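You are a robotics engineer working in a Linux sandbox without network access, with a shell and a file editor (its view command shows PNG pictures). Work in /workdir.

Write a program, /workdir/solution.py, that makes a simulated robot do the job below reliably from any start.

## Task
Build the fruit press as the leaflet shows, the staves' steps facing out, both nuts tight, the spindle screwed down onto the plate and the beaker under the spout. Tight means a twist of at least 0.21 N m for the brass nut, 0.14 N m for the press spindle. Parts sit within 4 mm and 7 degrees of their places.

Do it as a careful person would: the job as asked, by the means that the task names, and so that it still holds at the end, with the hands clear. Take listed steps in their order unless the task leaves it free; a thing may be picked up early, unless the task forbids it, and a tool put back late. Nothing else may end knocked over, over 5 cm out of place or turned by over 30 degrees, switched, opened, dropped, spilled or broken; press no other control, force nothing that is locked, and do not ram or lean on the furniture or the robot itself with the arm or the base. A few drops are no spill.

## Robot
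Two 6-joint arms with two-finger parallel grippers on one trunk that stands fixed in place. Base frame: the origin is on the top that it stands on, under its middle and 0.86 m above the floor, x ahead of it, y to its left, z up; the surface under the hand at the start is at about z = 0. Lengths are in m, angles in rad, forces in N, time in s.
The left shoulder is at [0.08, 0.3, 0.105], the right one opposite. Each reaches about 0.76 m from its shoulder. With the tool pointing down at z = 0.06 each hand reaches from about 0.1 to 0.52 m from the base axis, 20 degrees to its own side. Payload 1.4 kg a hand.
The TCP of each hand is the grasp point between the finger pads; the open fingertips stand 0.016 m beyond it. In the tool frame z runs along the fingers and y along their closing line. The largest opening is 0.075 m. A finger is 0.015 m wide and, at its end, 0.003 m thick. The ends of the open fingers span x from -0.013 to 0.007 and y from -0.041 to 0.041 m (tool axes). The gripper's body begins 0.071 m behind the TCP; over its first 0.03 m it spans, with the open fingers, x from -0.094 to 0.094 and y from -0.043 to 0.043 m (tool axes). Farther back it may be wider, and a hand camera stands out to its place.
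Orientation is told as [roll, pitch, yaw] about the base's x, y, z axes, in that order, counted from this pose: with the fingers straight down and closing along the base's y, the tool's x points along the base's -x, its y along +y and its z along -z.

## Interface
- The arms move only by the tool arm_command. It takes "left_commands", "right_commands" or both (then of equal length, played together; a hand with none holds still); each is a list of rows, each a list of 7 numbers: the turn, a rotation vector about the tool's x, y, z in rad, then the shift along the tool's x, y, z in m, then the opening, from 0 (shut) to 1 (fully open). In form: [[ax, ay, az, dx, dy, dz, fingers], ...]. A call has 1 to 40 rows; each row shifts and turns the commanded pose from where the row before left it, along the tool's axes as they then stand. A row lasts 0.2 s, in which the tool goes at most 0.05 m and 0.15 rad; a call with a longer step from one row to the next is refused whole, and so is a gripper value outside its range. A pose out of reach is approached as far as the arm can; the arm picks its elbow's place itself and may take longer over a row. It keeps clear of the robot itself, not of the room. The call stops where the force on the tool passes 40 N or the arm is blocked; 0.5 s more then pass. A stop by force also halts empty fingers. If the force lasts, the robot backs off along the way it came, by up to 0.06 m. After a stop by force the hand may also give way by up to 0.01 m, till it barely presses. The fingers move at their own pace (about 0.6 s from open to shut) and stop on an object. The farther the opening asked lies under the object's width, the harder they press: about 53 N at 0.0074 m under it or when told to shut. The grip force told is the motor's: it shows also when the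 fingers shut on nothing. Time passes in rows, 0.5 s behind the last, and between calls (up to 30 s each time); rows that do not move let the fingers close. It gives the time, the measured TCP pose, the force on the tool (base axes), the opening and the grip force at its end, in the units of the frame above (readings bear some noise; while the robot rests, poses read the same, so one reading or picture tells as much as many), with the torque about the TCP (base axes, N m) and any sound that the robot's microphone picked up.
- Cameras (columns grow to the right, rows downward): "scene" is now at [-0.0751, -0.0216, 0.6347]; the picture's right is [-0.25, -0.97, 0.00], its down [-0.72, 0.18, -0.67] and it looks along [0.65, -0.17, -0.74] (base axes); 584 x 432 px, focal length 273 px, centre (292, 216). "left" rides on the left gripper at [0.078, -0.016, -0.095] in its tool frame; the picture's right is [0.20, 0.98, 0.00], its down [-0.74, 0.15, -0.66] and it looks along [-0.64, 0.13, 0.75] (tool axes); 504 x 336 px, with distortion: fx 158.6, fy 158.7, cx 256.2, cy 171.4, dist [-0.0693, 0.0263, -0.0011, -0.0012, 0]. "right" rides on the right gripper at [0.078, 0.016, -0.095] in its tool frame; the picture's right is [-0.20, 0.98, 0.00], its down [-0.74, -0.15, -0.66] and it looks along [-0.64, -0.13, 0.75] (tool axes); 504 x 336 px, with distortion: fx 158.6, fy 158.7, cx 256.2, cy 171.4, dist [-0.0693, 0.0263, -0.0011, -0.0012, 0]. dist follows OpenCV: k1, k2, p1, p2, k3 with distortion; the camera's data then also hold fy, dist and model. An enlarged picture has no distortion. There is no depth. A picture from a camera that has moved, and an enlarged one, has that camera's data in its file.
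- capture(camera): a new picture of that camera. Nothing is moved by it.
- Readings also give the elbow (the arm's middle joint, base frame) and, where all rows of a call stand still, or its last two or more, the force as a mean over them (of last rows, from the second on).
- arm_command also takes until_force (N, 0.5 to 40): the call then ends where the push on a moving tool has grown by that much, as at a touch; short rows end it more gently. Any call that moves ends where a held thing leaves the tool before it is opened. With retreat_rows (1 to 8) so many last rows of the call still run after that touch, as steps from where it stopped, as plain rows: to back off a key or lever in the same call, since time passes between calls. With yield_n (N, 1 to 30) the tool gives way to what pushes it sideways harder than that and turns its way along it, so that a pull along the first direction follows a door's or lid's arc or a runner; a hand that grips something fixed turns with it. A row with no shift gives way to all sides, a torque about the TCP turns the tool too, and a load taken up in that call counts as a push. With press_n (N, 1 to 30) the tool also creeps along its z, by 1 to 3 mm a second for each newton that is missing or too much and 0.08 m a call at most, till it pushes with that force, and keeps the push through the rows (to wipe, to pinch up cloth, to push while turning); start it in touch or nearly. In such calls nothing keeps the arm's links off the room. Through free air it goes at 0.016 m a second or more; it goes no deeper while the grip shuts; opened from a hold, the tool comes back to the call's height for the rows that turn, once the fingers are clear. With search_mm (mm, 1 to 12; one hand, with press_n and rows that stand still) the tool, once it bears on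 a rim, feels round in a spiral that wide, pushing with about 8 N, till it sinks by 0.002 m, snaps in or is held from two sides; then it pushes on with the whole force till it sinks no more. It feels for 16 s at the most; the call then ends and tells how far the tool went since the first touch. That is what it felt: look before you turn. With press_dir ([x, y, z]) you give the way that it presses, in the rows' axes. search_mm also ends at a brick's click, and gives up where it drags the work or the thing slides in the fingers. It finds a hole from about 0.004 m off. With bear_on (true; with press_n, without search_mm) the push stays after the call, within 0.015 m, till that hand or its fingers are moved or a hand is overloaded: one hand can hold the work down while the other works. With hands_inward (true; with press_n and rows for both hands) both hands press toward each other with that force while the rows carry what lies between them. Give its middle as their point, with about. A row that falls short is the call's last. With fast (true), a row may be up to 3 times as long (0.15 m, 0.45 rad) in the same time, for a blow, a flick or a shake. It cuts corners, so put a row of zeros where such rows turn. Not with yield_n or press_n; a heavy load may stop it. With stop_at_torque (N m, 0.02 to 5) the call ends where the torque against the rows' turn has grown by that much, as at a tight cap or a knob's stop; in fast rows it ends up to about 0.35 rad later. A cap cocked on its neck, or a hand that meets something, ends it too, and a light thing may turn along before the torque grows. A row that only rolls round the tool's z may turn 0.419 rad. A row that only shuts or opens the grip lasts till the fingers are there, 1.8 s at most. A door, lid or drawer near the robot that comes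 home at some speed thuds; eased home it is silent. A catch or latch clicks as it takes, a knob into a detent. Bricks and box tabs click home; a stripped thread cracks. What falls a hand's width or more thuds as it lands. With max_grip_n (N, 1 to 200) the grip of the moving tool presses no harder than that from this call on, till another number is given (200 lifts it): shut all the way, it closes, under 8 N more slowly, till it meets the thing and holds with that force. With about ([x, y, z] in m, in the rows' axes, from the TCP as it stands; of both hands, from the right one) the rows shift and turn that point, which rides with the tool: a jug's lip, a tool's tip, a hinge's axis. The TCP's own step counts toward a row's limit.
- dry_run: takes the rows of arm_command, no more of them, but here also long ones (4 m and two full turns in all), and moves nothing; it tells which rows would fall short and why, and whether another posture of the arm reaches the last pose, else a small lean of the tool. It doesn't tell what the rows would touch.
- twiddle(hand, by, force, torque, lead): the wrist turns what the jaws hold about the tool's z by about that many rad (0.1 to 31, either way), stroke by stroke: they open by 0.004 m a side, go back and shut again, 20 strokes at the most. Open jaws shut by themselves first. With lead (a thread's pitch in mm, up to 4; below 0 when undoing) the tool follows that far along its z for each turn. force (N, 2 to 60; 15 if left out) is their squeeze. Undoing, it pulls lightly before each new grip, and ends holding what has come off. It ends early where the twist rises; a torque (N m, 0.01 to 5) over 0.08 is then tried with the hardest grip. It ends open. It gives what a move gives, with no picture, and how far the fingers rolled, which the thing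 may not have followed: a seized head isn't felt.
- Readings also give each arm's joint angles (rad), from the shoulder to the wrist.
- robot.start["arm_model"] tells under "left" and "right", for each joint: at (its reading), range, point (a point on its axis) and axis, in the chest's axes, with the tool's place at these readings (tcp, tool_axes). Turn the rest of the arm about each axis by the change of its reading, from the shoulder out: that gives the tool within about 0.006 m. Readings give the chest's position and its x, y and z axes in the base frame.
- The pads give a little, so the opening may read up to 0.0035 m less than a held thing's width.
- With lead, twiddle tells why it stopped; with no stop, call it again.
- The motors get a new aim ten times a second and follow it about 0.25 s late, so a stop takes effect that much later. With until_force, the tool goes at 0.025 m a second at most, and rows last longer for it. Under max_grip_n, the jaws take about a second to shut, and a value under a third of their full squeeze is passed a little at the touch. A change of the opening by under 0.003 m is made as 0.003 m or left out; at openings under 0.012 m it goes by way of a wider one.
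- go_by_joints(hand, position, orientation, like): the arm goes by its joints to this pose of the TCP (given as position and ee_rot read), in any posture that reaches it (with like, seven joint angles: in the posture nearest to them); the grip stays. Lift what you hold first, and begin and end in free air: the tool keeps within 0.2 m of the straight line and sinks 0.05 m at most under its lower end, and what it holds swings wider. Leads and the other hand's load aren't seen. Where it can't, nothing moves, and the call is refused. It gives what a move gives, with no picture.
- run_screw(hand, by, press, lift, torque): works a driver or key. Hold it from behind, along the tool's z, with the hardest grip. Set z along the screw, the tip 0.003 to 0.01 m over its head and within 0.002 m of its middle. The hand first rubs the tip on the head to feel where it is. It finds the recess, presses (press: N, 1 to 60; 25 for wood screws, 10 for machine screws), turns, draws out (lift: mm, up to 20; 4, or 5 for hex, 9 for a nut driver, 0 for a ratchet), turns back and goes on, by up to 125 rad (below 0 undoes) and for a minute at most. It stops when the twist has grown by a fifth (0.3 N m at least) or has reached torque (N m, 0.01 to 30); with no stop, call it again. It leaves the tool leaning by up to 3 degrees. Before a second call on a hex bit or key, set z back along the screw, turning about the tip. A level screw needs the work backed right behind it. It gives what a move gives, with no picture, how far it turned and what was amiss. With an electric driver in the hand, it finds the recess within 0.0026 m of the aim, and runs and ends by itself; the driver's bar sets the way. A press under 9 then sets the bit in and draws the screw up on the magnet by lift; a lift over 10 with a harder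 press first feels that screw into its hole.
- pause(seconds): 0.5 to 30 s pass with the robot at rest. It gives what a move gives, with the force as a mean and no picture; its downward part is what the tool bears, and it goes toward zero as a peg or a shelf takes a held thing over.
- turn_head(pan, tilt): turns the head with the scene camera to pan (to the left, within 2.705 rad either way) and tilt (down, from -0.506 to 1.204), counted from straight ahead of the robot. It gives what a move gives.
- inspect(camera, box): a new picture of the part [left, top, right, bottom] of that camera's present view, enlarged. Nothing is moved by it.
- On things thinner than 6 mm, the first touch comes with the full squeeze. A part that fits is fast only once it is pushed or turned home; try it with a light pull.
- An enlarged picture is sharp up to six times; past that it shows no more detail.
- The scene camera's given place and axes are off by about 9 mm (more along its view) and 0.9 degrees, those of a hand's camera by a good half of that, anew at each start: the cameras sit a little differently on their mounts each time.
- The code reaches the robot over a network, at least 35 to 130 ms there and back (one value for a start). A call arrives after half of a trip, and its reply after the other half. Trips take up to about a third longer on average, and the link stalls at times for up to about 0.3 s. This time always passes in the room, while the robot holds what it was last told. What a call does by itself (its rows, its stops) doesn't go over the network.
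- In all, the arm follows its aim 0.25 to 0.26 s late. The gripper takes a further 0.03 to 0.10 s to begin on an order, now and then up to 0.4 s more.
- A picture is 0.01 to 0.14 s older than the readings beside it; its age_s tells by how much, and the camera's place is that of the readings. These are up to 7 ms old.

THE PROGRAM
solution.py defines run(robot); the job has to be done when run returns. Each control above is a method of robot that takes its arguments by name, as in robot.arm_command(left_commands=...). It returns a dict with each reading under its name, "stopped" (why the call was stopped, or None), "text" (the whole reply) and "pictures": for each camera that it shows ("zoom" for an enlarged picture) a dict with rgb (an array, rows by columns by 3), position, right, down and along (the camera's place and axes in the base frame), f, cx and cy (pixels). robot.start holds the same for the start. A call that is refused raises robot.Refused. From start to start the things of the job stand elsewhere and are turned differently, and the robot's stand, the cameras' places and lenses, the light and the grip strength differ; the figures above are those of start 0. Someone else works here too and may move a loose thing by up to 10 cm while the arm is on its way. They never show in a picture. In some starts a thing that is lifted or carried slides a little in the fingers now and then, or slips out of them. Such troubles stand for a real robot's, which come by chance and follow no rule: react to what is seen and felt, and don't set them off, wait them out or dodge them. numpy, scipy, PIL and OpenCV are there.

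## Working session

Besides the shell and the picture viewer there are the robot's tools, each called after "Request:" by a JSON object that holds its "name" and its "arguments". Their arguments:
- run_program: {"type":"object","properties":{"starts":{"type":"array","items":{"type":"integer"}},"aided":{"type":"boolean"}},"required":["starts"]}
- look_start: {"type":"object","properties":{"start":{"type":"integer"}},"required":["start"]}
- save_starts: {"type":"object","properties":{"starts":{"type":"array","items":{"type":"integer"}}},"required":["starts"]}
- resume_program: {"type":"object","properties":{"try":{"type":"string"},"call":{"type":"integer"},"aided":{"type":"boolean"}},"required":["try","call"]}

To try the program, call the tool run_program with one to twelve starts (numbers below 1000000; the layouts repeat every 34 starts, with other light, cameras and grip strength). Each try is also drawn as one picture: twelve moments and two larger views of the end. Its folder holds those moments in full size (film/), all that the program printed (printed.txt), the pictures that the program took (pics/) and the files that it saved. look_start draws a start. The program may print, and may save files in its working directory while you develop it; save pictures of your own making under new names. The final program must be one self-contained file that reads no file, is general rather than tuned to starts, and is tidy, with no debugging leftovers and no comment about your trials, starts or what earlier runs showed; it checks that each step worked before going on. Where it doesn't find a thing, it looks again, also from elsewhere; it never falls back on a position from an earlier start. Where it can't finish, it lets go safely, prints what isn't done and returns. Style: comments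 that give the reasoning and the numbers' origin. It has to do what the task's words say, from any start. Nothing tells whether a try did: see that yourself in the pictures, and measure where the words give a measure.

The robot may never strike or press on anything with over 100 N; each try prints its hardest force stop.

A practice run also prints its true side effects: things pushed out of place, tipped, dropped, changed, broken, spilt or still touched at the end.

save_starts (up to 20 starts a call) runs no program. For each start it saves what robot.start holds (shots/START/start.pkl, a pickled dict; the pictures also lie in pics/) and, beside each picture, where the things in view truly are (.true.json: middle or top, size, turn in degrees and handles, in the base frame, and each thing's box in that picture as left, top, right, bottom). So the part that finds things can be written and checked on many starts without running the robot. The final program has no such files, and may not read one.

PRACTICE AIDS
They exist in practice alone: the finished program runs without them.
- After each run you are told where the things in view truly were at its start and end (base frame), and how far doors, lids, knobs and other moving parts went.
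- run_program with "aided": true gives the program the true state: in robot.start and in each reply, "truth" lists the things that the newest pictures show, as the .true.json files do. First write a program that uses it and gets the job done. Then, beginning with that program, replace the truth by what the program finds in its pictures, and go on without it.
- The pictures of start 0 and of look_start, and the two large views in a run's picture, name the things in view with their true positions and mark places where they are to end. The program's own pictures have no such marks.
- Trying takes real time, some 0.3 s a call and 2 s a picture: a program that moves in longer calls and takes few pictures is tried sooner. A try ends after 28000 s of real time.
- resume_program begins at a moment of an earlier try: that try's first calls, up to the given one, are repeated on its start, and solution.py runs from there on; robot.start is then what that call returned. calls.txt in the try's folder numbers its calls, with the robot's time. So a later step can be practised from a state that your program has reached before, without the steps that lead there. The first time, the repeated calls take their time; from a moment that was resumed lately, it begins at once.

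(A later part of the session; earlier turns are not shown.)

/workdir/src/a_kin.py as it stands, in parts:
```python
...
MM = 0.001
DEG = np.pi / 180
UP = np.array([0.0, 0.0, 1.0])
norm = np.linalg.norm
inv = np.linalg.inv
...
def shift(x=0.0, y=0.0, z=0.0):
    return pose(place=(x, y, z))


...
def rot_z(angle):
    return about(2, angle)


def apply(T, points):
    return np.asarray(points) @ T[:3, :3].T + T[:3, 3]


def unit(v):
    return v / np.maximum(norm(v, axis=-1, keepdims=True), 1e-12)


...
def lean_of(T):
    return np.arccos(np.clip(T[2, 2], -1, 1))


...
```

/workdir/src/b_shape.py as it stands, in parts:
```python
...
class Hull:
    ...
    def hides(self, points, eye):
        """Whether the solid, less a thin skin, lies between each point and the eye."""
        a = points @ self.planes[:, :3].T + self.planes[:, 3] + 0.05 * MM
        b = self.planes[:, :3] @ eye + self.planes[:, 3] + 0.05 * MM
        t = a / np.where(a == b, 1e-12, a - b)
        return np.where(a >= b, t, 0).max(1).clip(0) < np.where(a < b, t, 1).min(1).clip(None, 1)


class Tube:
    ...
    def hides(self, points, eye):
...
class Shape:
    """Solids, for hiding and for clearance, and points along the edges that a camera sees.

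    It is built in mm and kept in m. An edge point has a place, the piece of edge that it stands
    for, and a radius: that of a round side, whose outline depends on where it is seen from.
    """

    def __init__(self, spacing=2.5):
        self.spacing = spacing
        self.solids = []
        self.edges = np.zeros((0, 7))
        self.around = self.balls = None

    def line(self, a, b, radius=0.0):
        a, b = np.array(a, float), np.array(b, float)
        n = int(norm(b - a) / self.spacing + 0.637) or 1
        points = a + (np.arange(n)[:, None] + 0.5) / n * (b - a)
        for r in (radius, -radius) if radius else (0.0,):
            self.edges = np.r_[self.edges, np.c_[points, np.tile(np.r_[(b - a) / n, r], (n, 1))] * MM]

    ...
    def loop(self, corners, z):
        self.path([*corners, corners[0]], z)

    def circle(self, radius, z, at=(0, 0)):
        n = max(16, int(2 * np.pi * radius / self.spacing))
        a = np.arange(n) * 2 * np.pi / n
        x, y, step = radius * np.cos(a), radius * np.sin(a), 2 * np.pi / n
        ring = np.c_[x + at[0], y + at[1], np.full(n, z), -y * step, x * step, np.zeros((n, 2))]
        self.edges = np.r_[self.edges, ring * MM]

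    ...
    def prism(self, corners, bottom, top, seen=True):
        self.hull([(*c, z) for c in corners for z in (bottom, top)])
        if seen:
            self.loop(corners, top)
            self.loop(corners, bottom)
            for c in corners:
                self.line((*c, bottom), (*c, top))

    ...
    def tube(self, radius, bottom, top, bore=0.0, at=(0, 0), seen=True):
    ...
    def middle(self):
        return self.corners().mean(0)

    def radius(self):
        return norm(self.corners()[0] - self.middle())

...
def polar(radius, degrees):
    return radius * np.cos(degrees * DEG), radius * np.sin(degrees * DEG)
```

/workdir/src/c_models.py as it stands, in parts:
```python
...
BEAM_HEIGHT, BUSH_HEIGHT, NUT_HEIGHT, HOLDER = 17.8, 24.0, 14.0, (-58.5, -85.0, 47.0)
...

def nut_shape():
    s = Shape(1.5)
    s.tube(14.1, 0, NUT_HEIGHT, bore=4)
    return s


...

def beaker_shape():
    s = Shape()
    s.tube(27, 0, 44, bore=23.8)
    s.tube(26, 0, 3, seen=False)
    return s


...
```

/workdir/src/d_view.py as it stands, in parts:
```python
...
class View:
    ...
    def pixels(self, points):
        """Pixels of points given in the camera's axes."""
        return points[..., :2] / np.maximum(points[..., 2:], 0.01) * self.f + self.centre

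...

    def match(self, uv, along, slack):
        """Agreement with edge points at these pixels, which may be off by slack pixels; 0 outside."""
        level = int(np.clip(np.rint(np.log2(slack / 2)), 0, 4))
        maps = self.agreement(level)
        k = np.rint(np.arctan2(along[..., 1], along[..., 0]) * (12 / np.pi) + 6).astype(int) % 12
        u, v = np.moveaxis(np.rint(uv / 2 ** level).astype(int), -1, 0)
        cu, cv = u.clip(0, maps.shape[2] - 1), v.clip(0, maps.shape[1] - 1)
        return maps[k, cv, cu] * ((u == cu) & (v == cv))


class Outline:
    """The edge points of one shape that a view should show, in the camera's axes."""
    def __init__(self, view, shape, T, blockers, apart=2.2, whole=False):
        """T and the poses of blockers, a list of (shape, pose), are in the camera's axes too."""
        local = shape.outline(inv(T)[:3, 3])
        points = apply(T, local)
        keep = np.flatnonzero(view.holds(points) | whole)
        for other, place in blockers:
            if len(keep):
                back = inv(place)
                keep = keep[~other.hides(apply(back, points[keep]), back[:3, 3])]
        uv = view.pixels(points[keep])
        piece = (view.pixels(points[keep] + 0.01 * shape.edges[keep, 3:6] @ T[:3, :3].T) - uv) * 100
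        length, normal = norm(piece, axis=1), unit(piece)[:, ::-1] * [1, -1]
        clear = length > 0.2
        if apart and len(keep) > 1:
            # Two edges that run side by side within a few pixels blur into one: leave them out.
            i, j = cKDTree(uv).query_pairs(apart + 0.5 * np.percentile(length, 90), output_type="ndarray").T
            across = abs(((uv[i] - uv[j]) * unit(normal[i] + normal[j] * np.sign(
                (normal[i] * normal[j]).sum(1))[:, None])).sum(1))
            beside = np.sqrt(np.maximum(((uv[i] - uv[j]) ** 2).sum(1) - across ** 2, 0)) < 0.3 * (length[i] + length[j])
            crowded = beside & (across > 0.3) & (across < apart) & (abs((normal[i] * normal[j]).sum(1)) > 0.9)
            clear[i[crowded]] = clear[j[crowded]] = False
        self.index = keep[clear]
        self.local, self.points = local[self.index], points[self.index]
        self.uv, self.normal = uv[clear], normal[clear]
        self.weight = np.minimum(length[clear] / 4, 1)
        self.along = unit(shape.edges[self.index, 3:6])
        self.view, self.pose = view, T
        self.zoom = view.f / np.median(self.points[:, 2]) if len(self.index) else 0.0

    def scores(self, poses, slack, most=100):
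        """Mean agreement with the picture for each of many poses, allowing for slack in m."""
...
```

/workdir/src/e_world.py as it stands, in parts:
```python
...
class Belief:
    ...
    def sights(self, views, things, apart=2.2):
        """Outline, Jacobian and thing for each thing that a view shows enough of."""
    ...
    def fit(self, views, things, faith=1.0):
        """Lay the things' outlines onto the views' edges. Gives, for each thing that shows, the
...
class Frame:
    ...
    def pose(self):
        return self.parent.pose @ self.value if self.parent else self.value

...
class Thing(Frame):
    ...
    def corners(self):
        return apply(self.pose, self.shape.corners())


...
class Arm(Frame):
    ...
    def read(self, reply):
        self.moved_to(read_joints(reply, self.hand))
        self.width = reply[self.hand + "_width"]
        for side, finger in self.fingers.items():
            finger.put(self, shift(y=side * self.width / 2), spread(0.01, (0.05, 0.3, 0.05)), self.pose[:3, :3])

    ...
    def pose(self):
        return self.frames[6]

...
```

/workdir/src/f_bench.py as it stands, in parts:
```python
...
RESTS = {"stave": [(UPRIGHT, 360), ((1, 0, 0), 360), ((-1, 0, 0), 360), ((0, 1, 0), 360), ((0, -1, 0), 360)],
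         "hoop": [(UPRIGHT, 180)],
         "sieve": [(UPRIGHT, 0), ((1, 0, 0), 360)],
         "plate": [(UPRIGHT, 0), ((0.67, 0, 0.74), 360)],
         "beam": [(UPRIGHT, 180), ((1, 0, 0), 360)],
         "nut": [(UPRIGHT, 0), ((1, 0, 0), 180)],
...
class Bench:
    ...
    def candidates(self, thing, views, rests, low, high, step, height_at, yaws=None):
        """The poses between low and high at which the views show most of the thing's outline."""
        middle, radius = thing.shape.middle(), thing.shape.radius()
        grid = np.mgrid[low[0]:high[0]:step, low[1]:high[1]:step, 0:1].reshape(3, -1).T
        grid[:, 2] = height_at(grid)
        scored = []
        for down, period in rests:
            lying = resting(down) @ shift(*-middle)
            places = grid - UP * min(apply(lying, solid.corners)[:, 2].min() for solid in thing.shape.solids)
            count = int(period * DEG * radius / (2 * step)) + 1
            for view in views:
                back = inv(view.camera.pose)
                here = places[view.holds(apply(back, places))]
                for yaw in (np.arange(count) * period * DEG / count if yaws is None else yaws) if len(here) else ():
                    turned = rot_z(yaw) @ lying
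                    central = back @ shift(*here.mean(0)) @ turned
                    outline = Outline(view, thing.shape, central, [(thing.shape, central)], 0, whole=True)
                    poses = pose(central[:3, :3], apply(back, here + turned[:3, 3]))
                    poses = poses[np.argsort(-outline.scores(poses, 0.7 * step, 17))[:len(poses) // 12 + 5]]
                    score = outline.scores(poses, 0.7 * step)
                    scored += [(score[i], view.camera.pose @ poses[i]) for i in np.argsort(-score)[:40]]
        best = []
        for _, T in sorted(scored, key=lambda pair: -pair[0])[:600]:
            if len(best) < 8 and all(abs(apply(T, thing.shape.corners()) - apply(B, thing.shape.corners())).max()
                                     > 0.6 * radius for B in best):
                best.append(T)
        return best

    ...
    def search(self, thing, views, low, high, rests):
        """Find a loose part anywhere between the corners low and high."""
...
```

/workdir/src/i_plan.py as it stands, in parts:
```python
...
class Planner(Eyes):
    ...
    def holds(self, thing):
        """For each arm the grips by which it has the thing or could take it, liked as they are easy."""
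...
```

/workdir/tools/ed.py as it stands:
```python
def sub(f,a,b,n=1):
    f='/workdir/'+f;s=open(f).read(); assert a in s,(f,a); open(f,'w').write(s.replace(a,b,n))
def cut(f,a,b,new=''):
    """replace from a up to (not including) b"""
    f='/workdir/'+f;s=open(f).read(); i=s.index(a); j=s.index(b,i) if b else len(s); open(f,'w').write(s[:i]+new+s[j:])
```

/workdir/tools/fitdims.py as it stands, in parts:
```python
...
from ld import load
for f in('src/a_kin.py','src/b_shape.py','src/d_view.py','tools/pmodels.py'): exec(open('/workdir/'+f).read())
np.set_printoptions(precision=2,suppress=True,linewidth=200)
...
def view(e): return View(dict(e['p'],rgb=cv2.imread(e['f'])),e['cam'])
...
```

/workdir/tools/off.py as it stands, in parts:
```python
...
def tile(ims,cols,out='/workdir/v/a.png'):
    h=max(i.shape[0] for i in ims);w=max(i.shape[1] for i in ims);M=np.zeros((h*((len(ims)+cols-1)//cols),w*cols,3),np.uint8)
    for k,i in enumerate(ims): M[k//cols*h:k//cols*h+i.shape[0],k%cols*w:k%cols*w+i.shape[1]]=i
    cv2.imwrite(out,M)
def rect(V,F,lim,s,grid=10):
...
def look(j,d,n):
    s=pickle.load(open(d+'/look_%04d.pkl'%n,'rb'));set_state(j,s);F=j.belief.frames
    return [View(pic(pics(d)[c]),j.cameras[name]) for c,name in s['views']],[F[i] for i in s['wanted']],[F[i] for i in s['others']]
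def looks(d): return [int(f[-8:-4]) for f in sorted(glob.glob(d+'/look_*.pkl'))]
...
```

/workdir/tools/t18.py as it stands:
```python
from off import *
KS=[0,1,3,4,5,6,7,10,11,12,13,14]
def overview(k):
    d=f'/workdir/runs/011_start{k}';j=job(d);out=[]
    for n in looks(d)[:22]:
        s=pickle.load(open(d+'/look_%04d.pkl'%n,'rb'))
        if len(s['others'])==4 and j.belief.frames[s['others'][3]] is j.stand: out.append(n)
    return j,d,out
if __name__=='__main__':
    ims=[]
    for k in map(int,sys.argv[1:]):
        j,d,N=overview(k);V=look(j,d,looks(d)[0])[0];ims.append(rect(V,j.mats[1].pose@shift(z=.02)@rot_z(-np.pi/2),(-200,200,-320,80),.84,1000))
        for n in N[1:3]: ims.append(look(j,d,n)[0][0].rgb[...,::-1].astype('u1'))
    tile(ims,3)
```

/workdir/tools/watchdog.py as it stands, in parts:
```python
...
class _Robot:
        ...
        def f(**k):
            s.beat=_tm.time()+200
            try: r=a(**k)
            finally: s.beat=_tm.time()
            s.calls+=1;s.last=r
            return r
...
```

View /workdir/v/a.png

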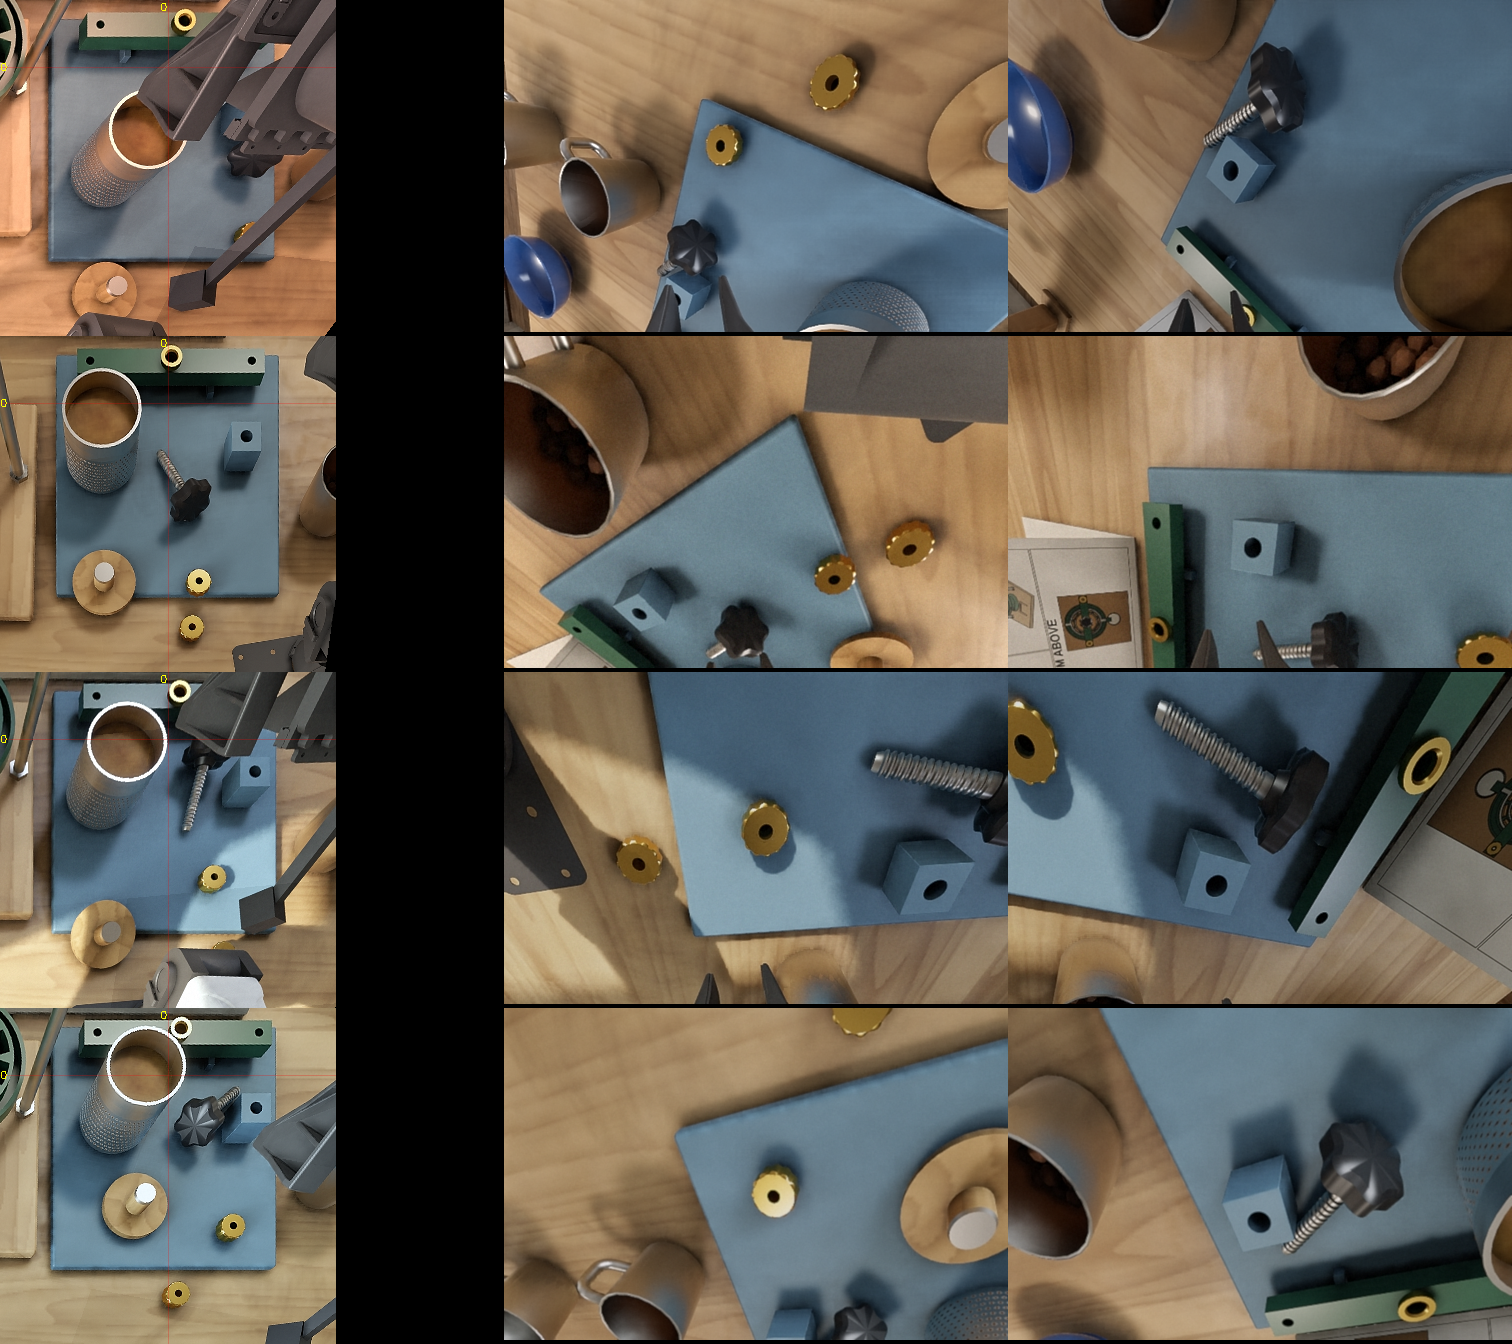

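```bash
cd /workdir/tools && cat > t19.py <<'E'
from t18 import *
ims=[]
for k in map(int,sys.argv[1:]):
    j,d,N=overview(k);M=None
    for n in [looks(d)[0]]+N:
        V=look(j,d,n)[0];c=j.mats[1].corners();o=[];t0=time.time()
        if n in N: j.belief.fit(V,[j.beam,j.sieve,j.plate,j.stand])
        for t in j.nuts+[j.spindle]:
            s=j.search(t,V,c.min(0)-.1,c.max(0)+.05,RESTS[t.name])
            T=inv(j.mats[1].pose)@t.pose
            o.append('%.2f %s %3.0f'%(s,np.rint(apply(T,t.shape.middle())*1e3).astype(int),lean_of(T)/DEG) if t.found else '%.2f -'%s)
        print(k,n,len(V),' | '.join('%-26s'%x for x in o),'%.0fs'%(time.time()-t0),flush=True)
E
(OMP_NUM_THREADS=1 timeout 550 python t19.py 0 1 3 4 5 6 > /tmp/a.txt 2>&1 &  OMP_NUM_THREADS=1 timeout 550 python t19.py 7 10 11 12 13 14 > /tmp/b.txt 2>&1; wait); cat /tmp/a.txt /tmp/b.txt
```

```text
0 20 16 0.80 [140  90  11]  90     | 0.64 [ 41 146  11]  90     | 0.44 [ 90 147  18]  69     6s
0 39 1 0.49 [134  27  10]  92     | 0.34 -                     | 0.48 [-2 26 25]  76        2s
0 41 1 0.52 [-201  -96   19]   1  | 0.47 [-204  -88   32]   2  | 0.20 -                     2s
0 43 1 0.17 -                     | 0.33 -                     | 0.22 -                     2s
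0 45 1 0.34 -                     | 0.60 [  0 199  29]  90     | 0.20 -                     2s
1 16 12 0.81 [-49 186  29]  90     | 0.58 [-214  -35   19]   3  | 0.31 -                     6s
1 38 1 0.47 [-271  152   11]  89  | 0.44 [-213  -35   19]   0  | 0.27 -                     2s
1 40 1 0.63 [-229 -154   10]  91  | 0.44 [-213  -40   19]   0  | 0.22 -                     2s
1 42 1 0.27 -                     | 0.21 -                     | 0.31 -                     2s
1 44 1 0.22 -                     | 0.22 -                     | 0.35 -                     2s
3 16 12 0.69 [  8 168  29]  90     | 0.29 -                     | 0.38 [77 17 18]  67        6s
3 37 1 0.56 [-167  -51   19]   1  | 0.30 -                     | 0.16 -                     2s
3 39 1 0.51 [ -76 -219   10]  92  | 0.57 [-166  -52   18]   2  | 0.27 -                     2s
3 41 1 0.41 [48  0 21]  90        | 0.45 [-144 -199   11]  87  | 0.30 -                     2s
3 43 1 0.56 [115  26  10]  92     | 0.48 [128  73  11]  89     | 0.33 -                     2s
4 16 12 0.73 [-13 162  29]  90     | 0.64 [-182  -73   19]   3  | 0.32 -                     6s
4 37 1 0.57 [-182  -74   18]   2  | 0.35 [-185  -68   28]  28  | 0.20 -                     1s
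4 39 1 0.50 [-182  -73   18]   3  | 0.46 [-185  -69   28]  28  | 0.19 -                     1s
4 41 1 0.60 [64  3  9]  90        | 0.29 -                     | 0.26 -                     2s
4 43 1 0.00 -                     | 0.59 [-81  85  86]  90     | 0.38 [ 74 174  20]  63     1s
5 20 16 0.79 [  49 -117   44] 105  | 0.00 -                     | 0.45 [77 27 17]  68        7s
5 42 1 0.46 [-265   21    7]   2  | 0.56 [-175  -63   22]  90  | 0.32 -                     2s
5 44 1 0.48 [-213 -224   11]  89  | 0.33 -                     | 0.24 -                     2s
5 46 1 0.31 -                     | 0.41 [ -92 -198   10]  93  | 0.22 -                     2s
5 48 1 0.57 [113  44  11]  90     | 0.58 [113  30  10]  91     | 0.34 -                     2s
6 16 12 0.05 -                     | 0.77 [  5 189  29]  90     | 0.49 [ 88 177  17]  72     6s
6 38 1 0.42 [-122  -26   23]  89  | 0.45 [-123  -25   48]  89  | 0.18 -                     2s
6 40 1 0.51 [-204  -80   18]   1  | 0.40 [ -76 -180   10]  93  | 0.19 -                     2s
6 42 1 0.45 [ 76 -99  15] 101     | 0.36 [ 37 -96  50]  90     | 0.39 [76 73 19]  67        2s
6 44 1 0.27 -                     | 0.26 -                     | 0.33 -                     2s
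7 20 16 0.54 [ 51 151  11]  90     | 0.85 [118 115  11]  90     | 0.35 [-231  120   18]  82  4s
7 39 1 0.46 [-195  -82   19]   1  | 0.44 [ -72 -210   10]  92  | 0.41 [-139  -98   25]  76  2s
7 41 1 0.33 -                     | 0.38 [-92 -62  47] 104     | 0.29 -                     2s
7 43 1 0.46 [110 -27  10]  93     | 0.38 [117  37  10]  90     | 0.45 [ 0 14 25]  76        2s
10 16 12 0.55 [-189  -46   19]   2  | 0.68 [-35 177  28]  90     | 0.40 [-245  240   19]  72  6s
10 36 1 0.40 [-25 102  23]  89     | 0.23 -                     | 0.29 -                     2s
10 38 1 0.50 [-189  -46   19]   1  | 0.32 -                     | 0.33 -                     2s
10 40 1 0.53 [111  -5  11]  88     | 0.42 [100 -76  10]  90     | 0.31 -                     2s
10 42 1 0.58 [108  40  11]  89     | 0.46 [106  54  35]  89     | 0.25 -                     2s
11 13 9 0.48 [-382   50   11]  90  | 0.46 [-383   49   35]  90  | 0.31 -                     6s
11 36 1 0.26 -                     | 0.27 -                     | 0.22 -                     2s
11 38 1 0.36 [-155 -189   11]  90  | 0.37 [-217   58   35]  91  | 0.27 -                     2s
11 40 1 0.53 [ 3 51 31] 112        | 0.24 -                     | 0.17 -                     2s
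11 42 1 0.73 [-132   31   23]  90  | 0.45 [-57  82  23]  90     | 0.19 -                     2s
12 13 9 0.62 [-198  -23   19]   4  | 0.00 -                     | 0.44 [ 91 178  16]  72     5s
12 36 1 0.49 [-244  -72   11]  88  | 0.45 [-198  -23   19]   1  | 0.28 -                     2s
12 38 1 0.49 [-243  -68   11]  89  | 0.45 [-198  -24   19]   0  | 0.29 -                     2s
12 40 1 0.36 [  30 -126   23]  91  | 0.30 -                     | 0.26 -                     2s
12 42 1 0.29 -                     | 0.35 [123  88  11]  88     | 0.30 -                     2s
13 13 9 0.00 -                     | 0.00 -                     | 0.22 -                     5s
13 32 1 0.49 [-172   -6   19]   1  | 0.31 -                     | 0.50 [11 23 24]  77        2s
13 34 1 0.34 -                     | 0.69 [-245 -201   10]  92  | 0.24 -                     2s
13 36 1 0.54 [-55  35  22]  91     | 0.46 [-171   -6   19]   2  | 0.24 -                     2s
13 38 1 0.45 [-201  126   23]  89  | 0.48 [-128  141   23]  86  | 0.28 -                     2s
14 20 16 0.38 [-168  -48   18]   2  | 0.00 -                     | 0.42 [ 96 172  14]  75     7s
14 40 1 0.56 [ 58 -10  19]   0     | 0.45 [126  27  11]  93     | 0.65 [82 -3 19]  64        2s
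14 42 1 0.59 [-169  -47   19]   2  | 0.49 [-173  -96   19]   1  | 0.23 -                     2s
14 44 1 0.51 [-173  -95   19]   2  | 0.41 [-169  -47   18]   1  | 0.24 -                     2s
14 46 1 0.57 [115  73  10]  92     | 0.46 [ 47 -10  21]  91     | 0.37 [ 83 -35  20]  68     2s
```

```bash
cd /workdir/tools && cat > t20.py <<'E'
from t18 import *
ims=[]
for k,i,c,r in [(3,2,(230,100),110),(4,2,(340,175),80),(0,2,(255,95),65),(0,1,(185,245),45),(1,1,(235,295),45),(3,1,(262,158),35),(1,1,(405,208),35),(0,1,(330,80),35)]:
    j,d,N=overview(k);v=look(j,d,N[i])[0][0];im=np.pad(v.rgb[...,::-1],((60,60),(60,60),(0,0)))
    im=im[c[1]+60-r:c[1]+60+r,c[0]+60-r:c[0]+60+r];ims.append((cv2.resize(im/255,(380,380),interpolation=cv2.INTER_CUBIC).clip(0,1)**.6*255).astype('u1'))
tile(ims,4)
E
timeout 300 python t20.py
```

```text
(no output)
```

View /workdir/v/a.png

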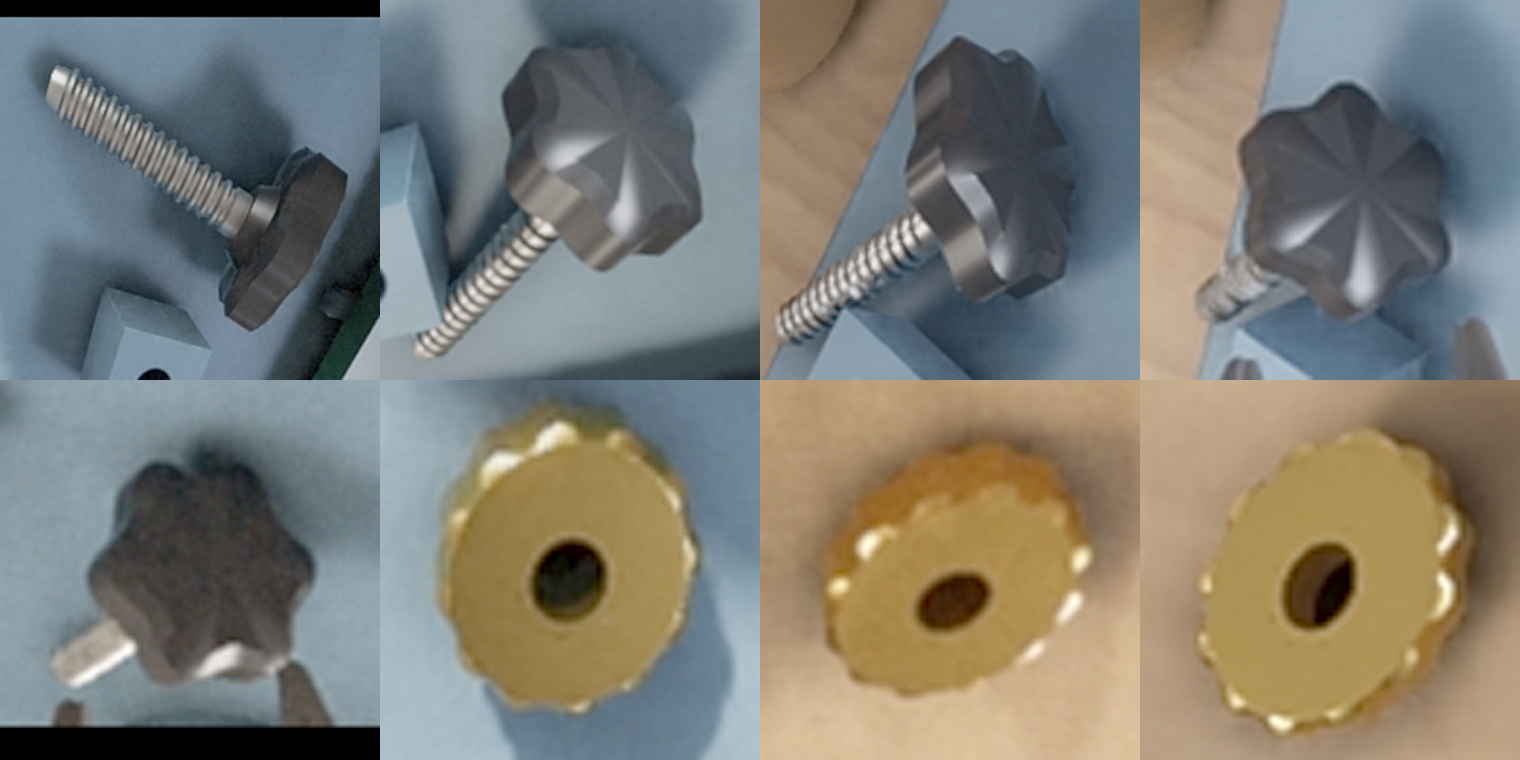

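```bash
cd /workdir/tools && cat > t20.py <<'E'
from t18 import *
ims=[]
def crop(v,j,p,r):
    X=apply(inv(v.camera.pose)@j.mats[1].pose,np.array(p)*MM);c=v.pixels(X).astype(int);r=int(r*MM*v.f/X[2])
    if not v.holds(X): return
    im=np.pad(v.rgb[...,::-1],((200,200),(200,200),(0,0)))
    im=im[c[1]+200-r:c[1]+200+r,c[0]+200-r:c[0]+200+r];ims.append((cv2.resize(im/255,(300,300),interpolation=cv2.INTER_CUBIC).clip(0,1)**.7*255).astype('u1'))
for k,p,r in[(12,(-255,-70,14),35),(11,(-58,-85,70),60)]:
    j,d,N=overview(k)
    for n in [looks(d)[0]]+N:
        for v in look(j,d,n)[0]: crop(v,j,p,r)
tile(ims[:10],5)
E
timeout 300 python t20.py
```

```text
(no output)
```

View /workdir/v/a.png

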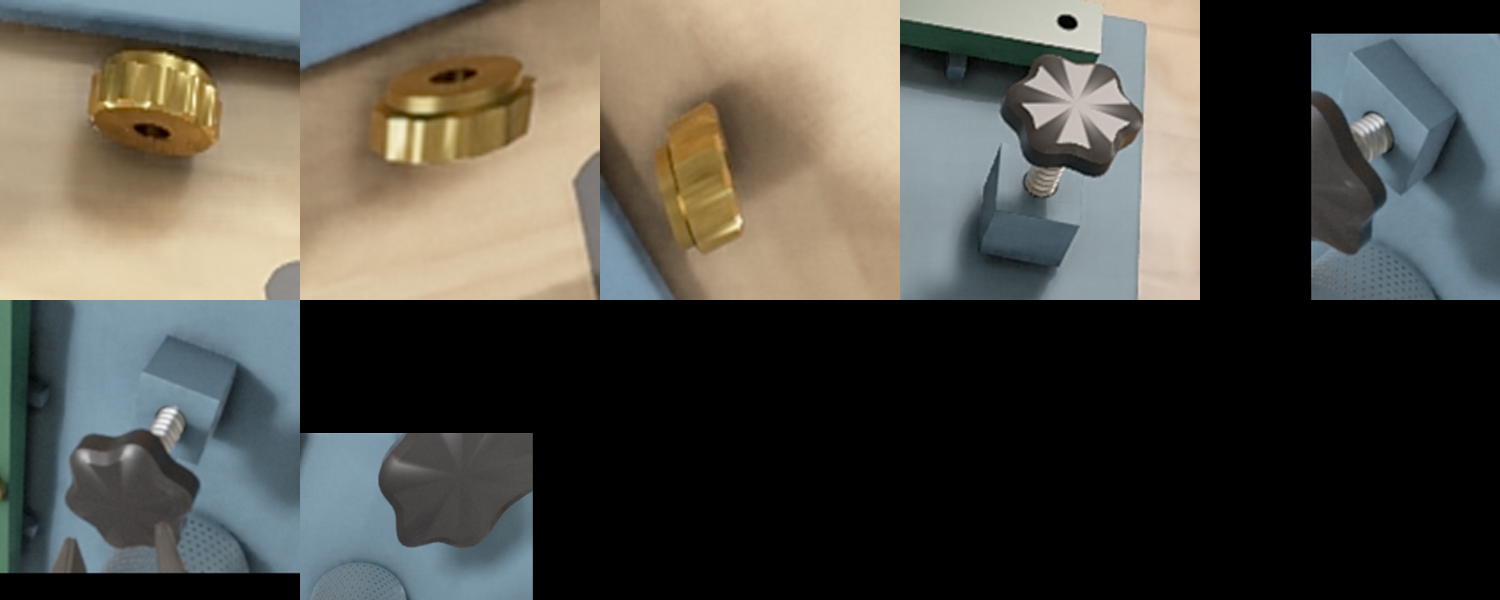

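```bash
cd /workdir/tools && cat > t21.py <<'E'
from t18 import *
def maps(v):
    L=np.log(cv2.GaussianBlur(v.rgb,(0,0),1.2)+8);r,g,b=np.moveaxis(L,-1,0)
    return (g-b)-1.0*(r-g)
ims=[]
for k in KS:
    j,d,N=overview(k);V=look(j,d,looks(d)[0])[0]
    for v in V: v.rgb=np.repeat(maps(v)[...,None]*255,3,2)
    ims.append(rect(V,j.mats[1].pose@shift(z=.02)@rot_z(-np.pi/2),(-200,200,-320,80),.42,1000))
    v=look(j,d,N[1])[0][0];ims[-1]=np.hstack([ims[-1][:168],cv2.resize(np.repeat((maps(v)[...,None]*255).clip(0,255),3,2).astype('u1'),None,fx=.5,fy=.5,interpolation=cv2.INTER_AREA)[:168]])
tile(ims,3)
E
timeout 300 python t21.py
```

```text
Traceback (most recent call last):
  File "/workdir/tools/t21.py", line 10, in <module>
    v=look(j,d,N[1])[0][0];ims[-1]=np.hstack([ims[-1][:168],cv2.resize(np.repeat((maps(v)[...,None]*255).clip(0,255),3,2).astype('u1'),None,fx=.5,fy=.5,interpolation=cv2.INTER_AREA)[:168]])
                                   ~~~~~~~~~^^^^^^^^^^^^^^^^^^^^^^^^^^^^^^^^^^^^^^^^^^^^^^^^^^^^^^^^^^^^^^^^^^^^^^^^^^^^^^^^^^^^^^^^^^^^^^^^^^^^^^^^^^^^^^^^^^^^^^^^^^^^^^^^^^^^^^^^^^^^^^^^^
ValueError: all the input array dimensions except for the concatenation axis must match exactly, but along dimension 0, the array at index 0 has size 168 and the array at index 1 has size 166
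```

View /workdir/v/a.png

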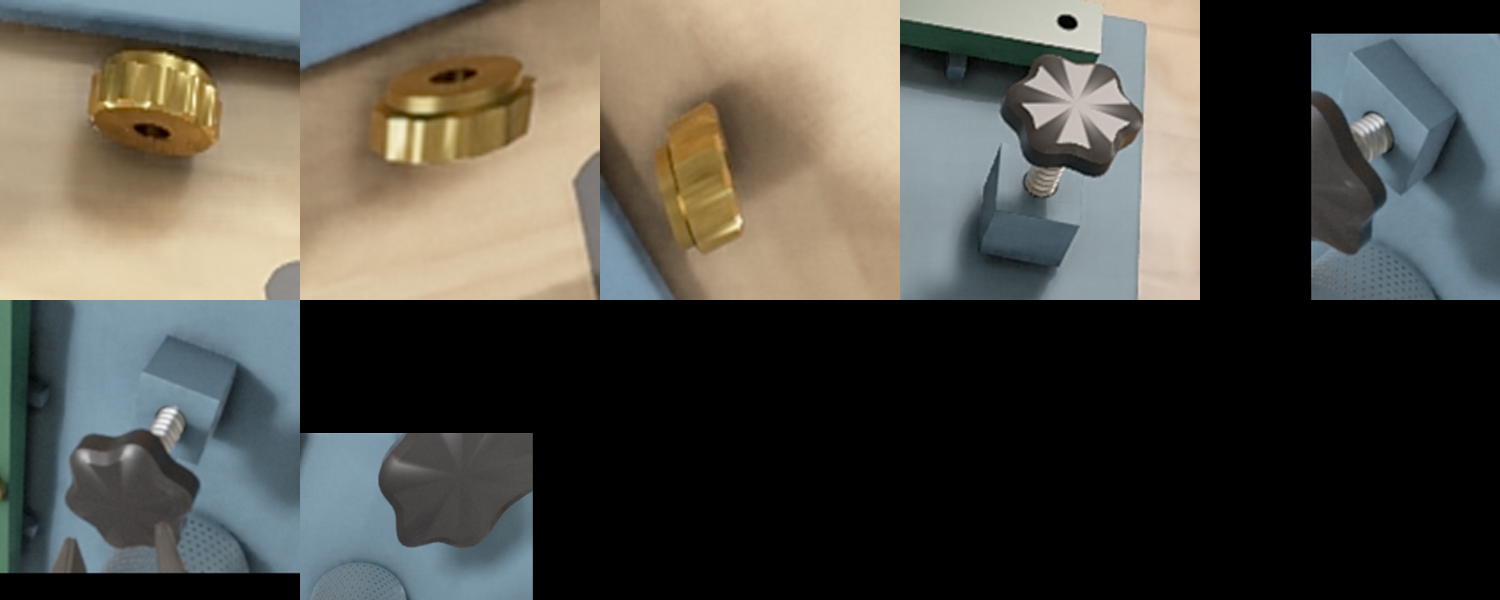

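```bash
cd /workdir/tools && sed -i 's/\[:168\]/[:164]/g' t21.py && rm ../v/a.png && timeout 300 python t21.py
```

```text
(no output)
```

View /workdir/v/a.png

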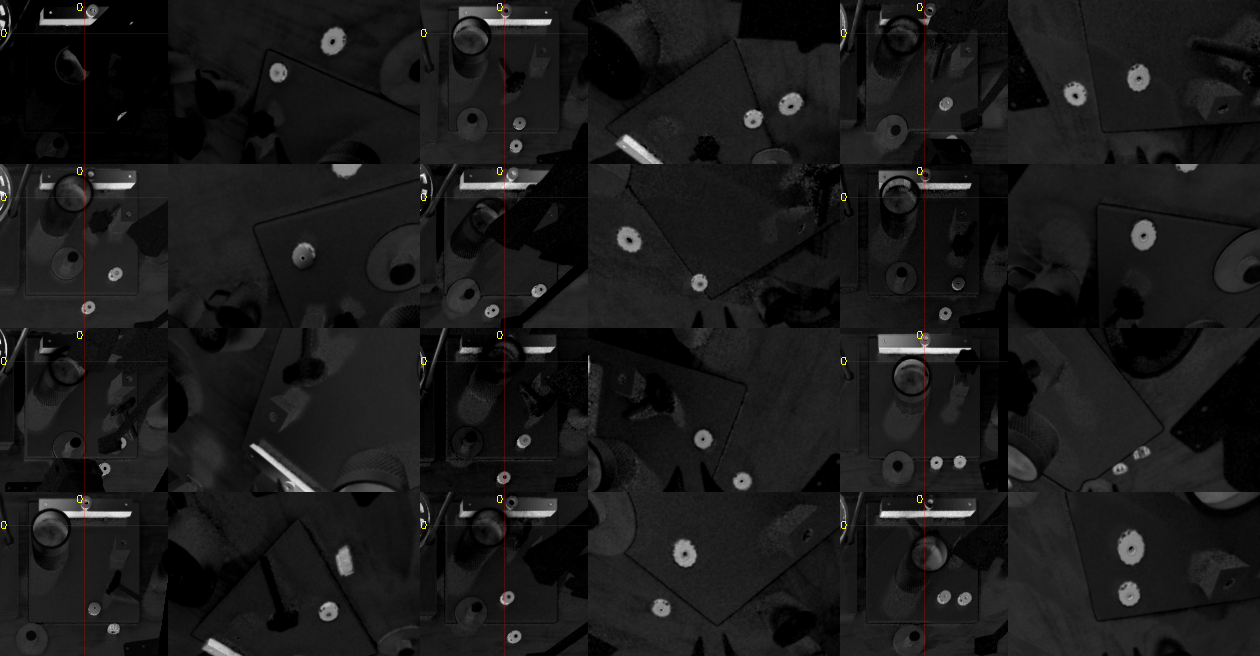

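```bash
cd /workdir
python - <<'E'
exec(open('tools/ed.py').read())
sub('src/b_shape.py','''    for, and a radius: that of a round side, whose outline depends on where it is seen from.
    """
''','''    for, and a radius: that of a round side, whose outline depends on where it is seen from.
    The first so many edge points may be faint, showing only against the background.
    """
''')
sub('src/b_shape.py','''        self.around = self.balls = None
''','''        self.faint = 0
        self.around = self.balls = self.patch = None
''')
cut('src/c_models.py','def nut_shape','def beaker_shape','''# A patch of telling colour: the colour, its middle, a radius within it and one beyond it.
Patch = collections.namedtuple("Patch", "colour middle inner outer")


def nut_shape():
    """A fluted band over a narrower collar."""
    s = Shape(1.5)
    s.tube(14.1, 3.5, NUT_HEIGHT, bore=4)
    s.tube(12, 0, 3.5, bore=4, seen=False)
    s.circle(12, 0)
    s.circle(4, 0)
    s.patch = Patch("brass", UP * 8 * MM, 8 * MM, 22 * MM)
    return s


def spindle_shape():
    """Its origin is its tip. The knob has six lobes."""
    def rim(degrees, less=0.0):
        return [polar(22.75 - less + 2.25 * np.cos(6 * a * DEG), a) for a in degrees]

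    s = Shape()
    for z in (75, 85):
        s.loop(rim(range(0, 360, 5)), z)
    for a in range(0, 360, 60):
        s.line((*polar(20, a), 75), (*polar(20, a), 85), 5)
        s.prism(rim(a + np.array([-20, -7, 7, 20]), 0.2), 75, 85, seen=False)
    s.tube(20.3, 75, 85, seen=False)
    s.tube(18, 74, 88, seen=False)
    s.tube(10, 69, 74)
    s.faint = len(s.edges)
    s.tube(5.7, 0, 69, seen=False)
    s.line((0, 0, 4), (0, 0, 69), 5.8)
    s.circle(4, 0)
    s.patch = Patch("black", UP * 80 * MM, 9 * MM, 33 * MM)
    return s


''')
sub('src/d_view.py','''    def match(self, uv''','''    def paint(self, colour):
        """From 0 to 1, how clearly each pixel has that colour. Wood and mats fill most of any picture,
        and both lack the brass's excess of green over the mean of red and blue."""
        if colour not in self.maps:
            r, g, b = np.moveaxis(np.log(cv2.GaussianBlur(self.rgb, (0, 0), 1.2) + 8), 2, 0)
            measure = 2 * g - r - b if colour == "brass" else -0.6 * np.maximum(r, b)
            self.maps[colour] = np.clip((measure - np.median(measure) - 0.1) / 0.3, 0, 1) * (r > g - 0.15)
        return self.maps[colour]

    def shows(self, patch, poses):
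        """For each pose, in the camera's axes: how well a shape's patch stands out there."""
        if not patch:
            return np.ones(len(poses))
        middles = poses[:, None, :3, :] @ np.r_[patch.middle, 1]
        across = unit(np.cross(middles, [0, 1, 0]))
        ring = sum(a * k[:, None] for a, k in zip((across, np.cross(unit(middles), across)), polar(1, np.arange(12) * 30)))
        inner, outer = (cv2.remap(self.paint(patch.colour), self.pixels(middles + r * ring).astype(np.float32), None,
                                  cv2.INTER_LINEAR).mean(1) for r in patch[2:])
        return np.clip((inner - outer) / 0.45, 0, 1)

    def match(self, uv''')
sub('src/d_view.py','''        for other, place in blockers:
''','''        if shape.faint:
            beyond = shape.middle() + 100 * (shape.middle() - inv(T)[:3, 3])
            keep = keep[(keep >= shape.faint) | ~shape.hides(local[keep] + 1.5 * MM * unit(beyond), beyond)]
        for other, place in blockers:
''')
sub('src/f_bench.py','''                    outline = Outline(view, thing.shape, central, [(thing.shape, central)], 0, whole=True)
                    poses = pose(central[:3, :3], apply(back, here + turned[:3, 3]))
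''','''                    poses = pose(central[:3, :3], apply(back, here + turned[:3, 3]))
                    poses = poses[view.shows(thing.shape.patch, poses) > 0.4]
                    if not len(poses):
                        continue
                    central = poses[len(poses) // 2] if thing.shape.patch else central
                    outline = Outline(view, thing.shape, central, [(thing.shape, central)], 0, whole=True)
''')
sub('src/f_bench.py','''score = outline.scores(poses, 0.7 * step)
''','''score = outline.scores(poses, 0.7 * step) * view.shows(thing.shape.patch, poses)
''')
E
cd tools; cat > t19.py <<'E'
from t18 import *
ims=[]
def crop(j,v,t,sz=150):
    X=apply(inv(v.camera.pose)@t.pose,t.shape.middle());c=v.pixels(X);r=1.15*t.shape.radius()*v.f/X[2];s=sz/2/r
    im=cv2.warpAffine(((v.rgb[...,::-1]/255)**.7*255).astype('u1'),np.array([[s,0,sz/2-s*c[0]],[0,s,sz/2-s*c[1]]]),(sz,sz),flags=cv2.INTER_CUBIC)
    for o,_,_ in j.belief.sights([v],[t],0):
        for u in (o.uv-c)*s+sz/2: cv2.circle(im,tuple(np.rint(u*8).astype(int)),4,(0,0,255),-1,cv2.LINE_AA,3)
    return im
if __name__=='__main__':
  for k in map(int,sys.argv[2:]):
    j,d,N=overview(k);o=[[],[]];t0=time.time()
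    for n in [looks(d)[0]]+N:
        V=look(j,d,n)[0];c=j.mats[1].corners()
        if n in N: j.belief.fit(V,[j.beam,j.sieve,j.plate,j.stand])
        for t in j.nuts+[j.spindle]:
            s=j.search(t,V,c.min(0)-.1,c.max(0)+.05,RESTS[t.name])
            T=inv(j.mats[1].pose)@t.pose
            if t.found:
                o[t is j.spindle].append('%s%.2f(%d,%d)%d'%('s'*(len(V)>1),s,*apply(T,t.shape.middle())[:2]*1e3,lean_of(T)/DEG))
                if t is j.spindle:
                    im=crop(j,min(V,key=lambda v:norm(v.pixels(apply(inv(v.camera.pose)@t.pose,t.shape.middle()))-v.size/2)),t);cv2.putText(im,'%d %.2f'%(k,s),(2,12),0,.4,(0,255,255));ims.append(im)
    print(k,'%.0fs'%(time.time()-t0),*o[0],'\n   SP',*o[1],flush=True)
  tile(ims,10,sys.argv[1])
E
cat > r19 <<'E'
cd /workdir/tools;(OMP_NUM_THREADS=1 timeout 550 python t19.py /tmp/a.png 0 1 3 4 5 6 > /tmp/a.txt 2>&1 &  OMP_NUM_THREADS=1 timeout 550 python t19.py /tmp/b.png 7 10 11 12 13 14 > /tmp/b.txt 2>&1; wait); cat /tmp/a.txt /tmp/b.txt; python -c "
import cv2,numpy as np;cv2.imwrite('/workdir/v/a.png',np.vstack([cv2.imread('/tmp/%s.png'%c) for c in 'ab']))"
E
bash r19
```

```text
0 12s s0.79(50,-15)1 s0.55(18,-27)86 0.41(76,-17)0 0.52(62,-11)115 0.55(-200,-95)0 0.41(-260,-36)1 0.46(58,-7)105 
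   SP s0.40(-232,-17)69 0.57(-75,-34)75 0.46(38,-31)71 0.53(36,34)81
1 11s s0.57(-213,-35)3 s0.53(-263,-28)2 0.49(-213,-34)0 0.43(-212,-39)0 0.40(-261,-33)1 0.57(54,31)44 0.40(-212,-35)0 0.41(62,12)45 
   SP s0.41(42,-10)76 0.38(-122,147)84 0.54(0,-40)75 0.35(89,-3)75
3 10s s0.60(-166,-51)1 s0.60(-233,-70)114 0.60(-166,-51)1 0.52(-166,-51)1 0.42(-250,-70)2 0.70(47,0)90 0.40(-42,96)65 
   SP s0.59(77,33)74 0.37(-281,-41)67 0.41(74,-2)72 0.38(72,24)65
4 11s s0.67(-181,-73)3 s0.65(-256,-14)2 0.61(-181,-73)2 0.40(-188,-66)2 0.54(-182,-73)2 0.63(47,1)90 0.44(15,36)118 
   SP s0.65(41,45)74 0.41(-134,136)68 0.72(79,33)80 0.38(79,172)75
5 12s s0.45(-220,-81)1 s0.51(-264,22)1 0.51(-264,22)0 0.39(-262,30)1 0.48(-220,-82)0 0.43(-264,21)0 0.60(-87,153)68 0.46(46,-4)90 
   SP s0.53(76,17)70 0.62(83,29)77
6 11s s0.40(53,183)89 s0.86(2,187)90 0.44(-271,-51)0 0.49(-204,-79)2 0.60(52,25)42 0.55(57,-5)40 0.53(47,1)90 0.51(61,2)90 
   SP s0.52(22,190)53 0.61(97,-11)76 0.45(95,38)75
7 8s s0.71(67,142)89 0.52(-194,-82)1 0.41(-251,-53)0 
   SP s0.67(73,17)72 0.35(-139,-115)75 0.35(0,0)75 0.54(0,13)77
10 11s s0.66(-188,-45)3 s0.48(52,145)90 0.46(-188,-46)1 0.45(-271,-4)1 0.51(-188,-46)1 0.36(-189,-45)0 0.48(-188,-46)0 0.47(47,2)89 
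   SP s0.54(-244,237)72 0.40(-173,153)83 0.41(-81,-60)75 0.45(71,64)70
11 11s s0.62(46,-1)89 s0.42(-238,-29)1 0.50(-234,-28)34 0.52(1,-17)115 0.52(6,-10)77 0.38(46,-8)113 
   SP s0.39(-377,49)76 0.36(-209,-184)75 0.47(72,-20)70 0.46(75,15)72
12 10s s0.59(-197,-23)3 s0.50(-204,-20)3 0.54(-243,-70)90 0.51(-223,-68)69 0.52(-197,-23)0 0.42(-243,-71)89 0.52(58,0)105 0.51(71,1)0 
   SP s0.48(91,175)75 0.60(77,-32)70 0.41(88,-4)75
13 11s s0.59(-171,-5)2 s0.50(-179,3)1 0.44(-171,-5)1 0.46(-258,-31)1 0.41(-171,-6)1 0.47(-171,-5)1 0.36(-164,0)2 0.40(-52,52)105 
   SP s0.44(42,69)76 0.36(-123,-130)75 0.39(-128,-133)67 0.42(43,41)72
14 12s s0.65(-173,-94)2 s0.60(-169,-46)2 0.63(-169,-46)1 0.54(58,-9)0 0.56(-172,-95)1 0.50(-169,-46)1 0.45(-173,-95)1 0.41(-169,-46)0 0.55(58,-19)47 
   SP s0.35(83,13)73 0.38(91,20)77 0.64(85,55)76
```

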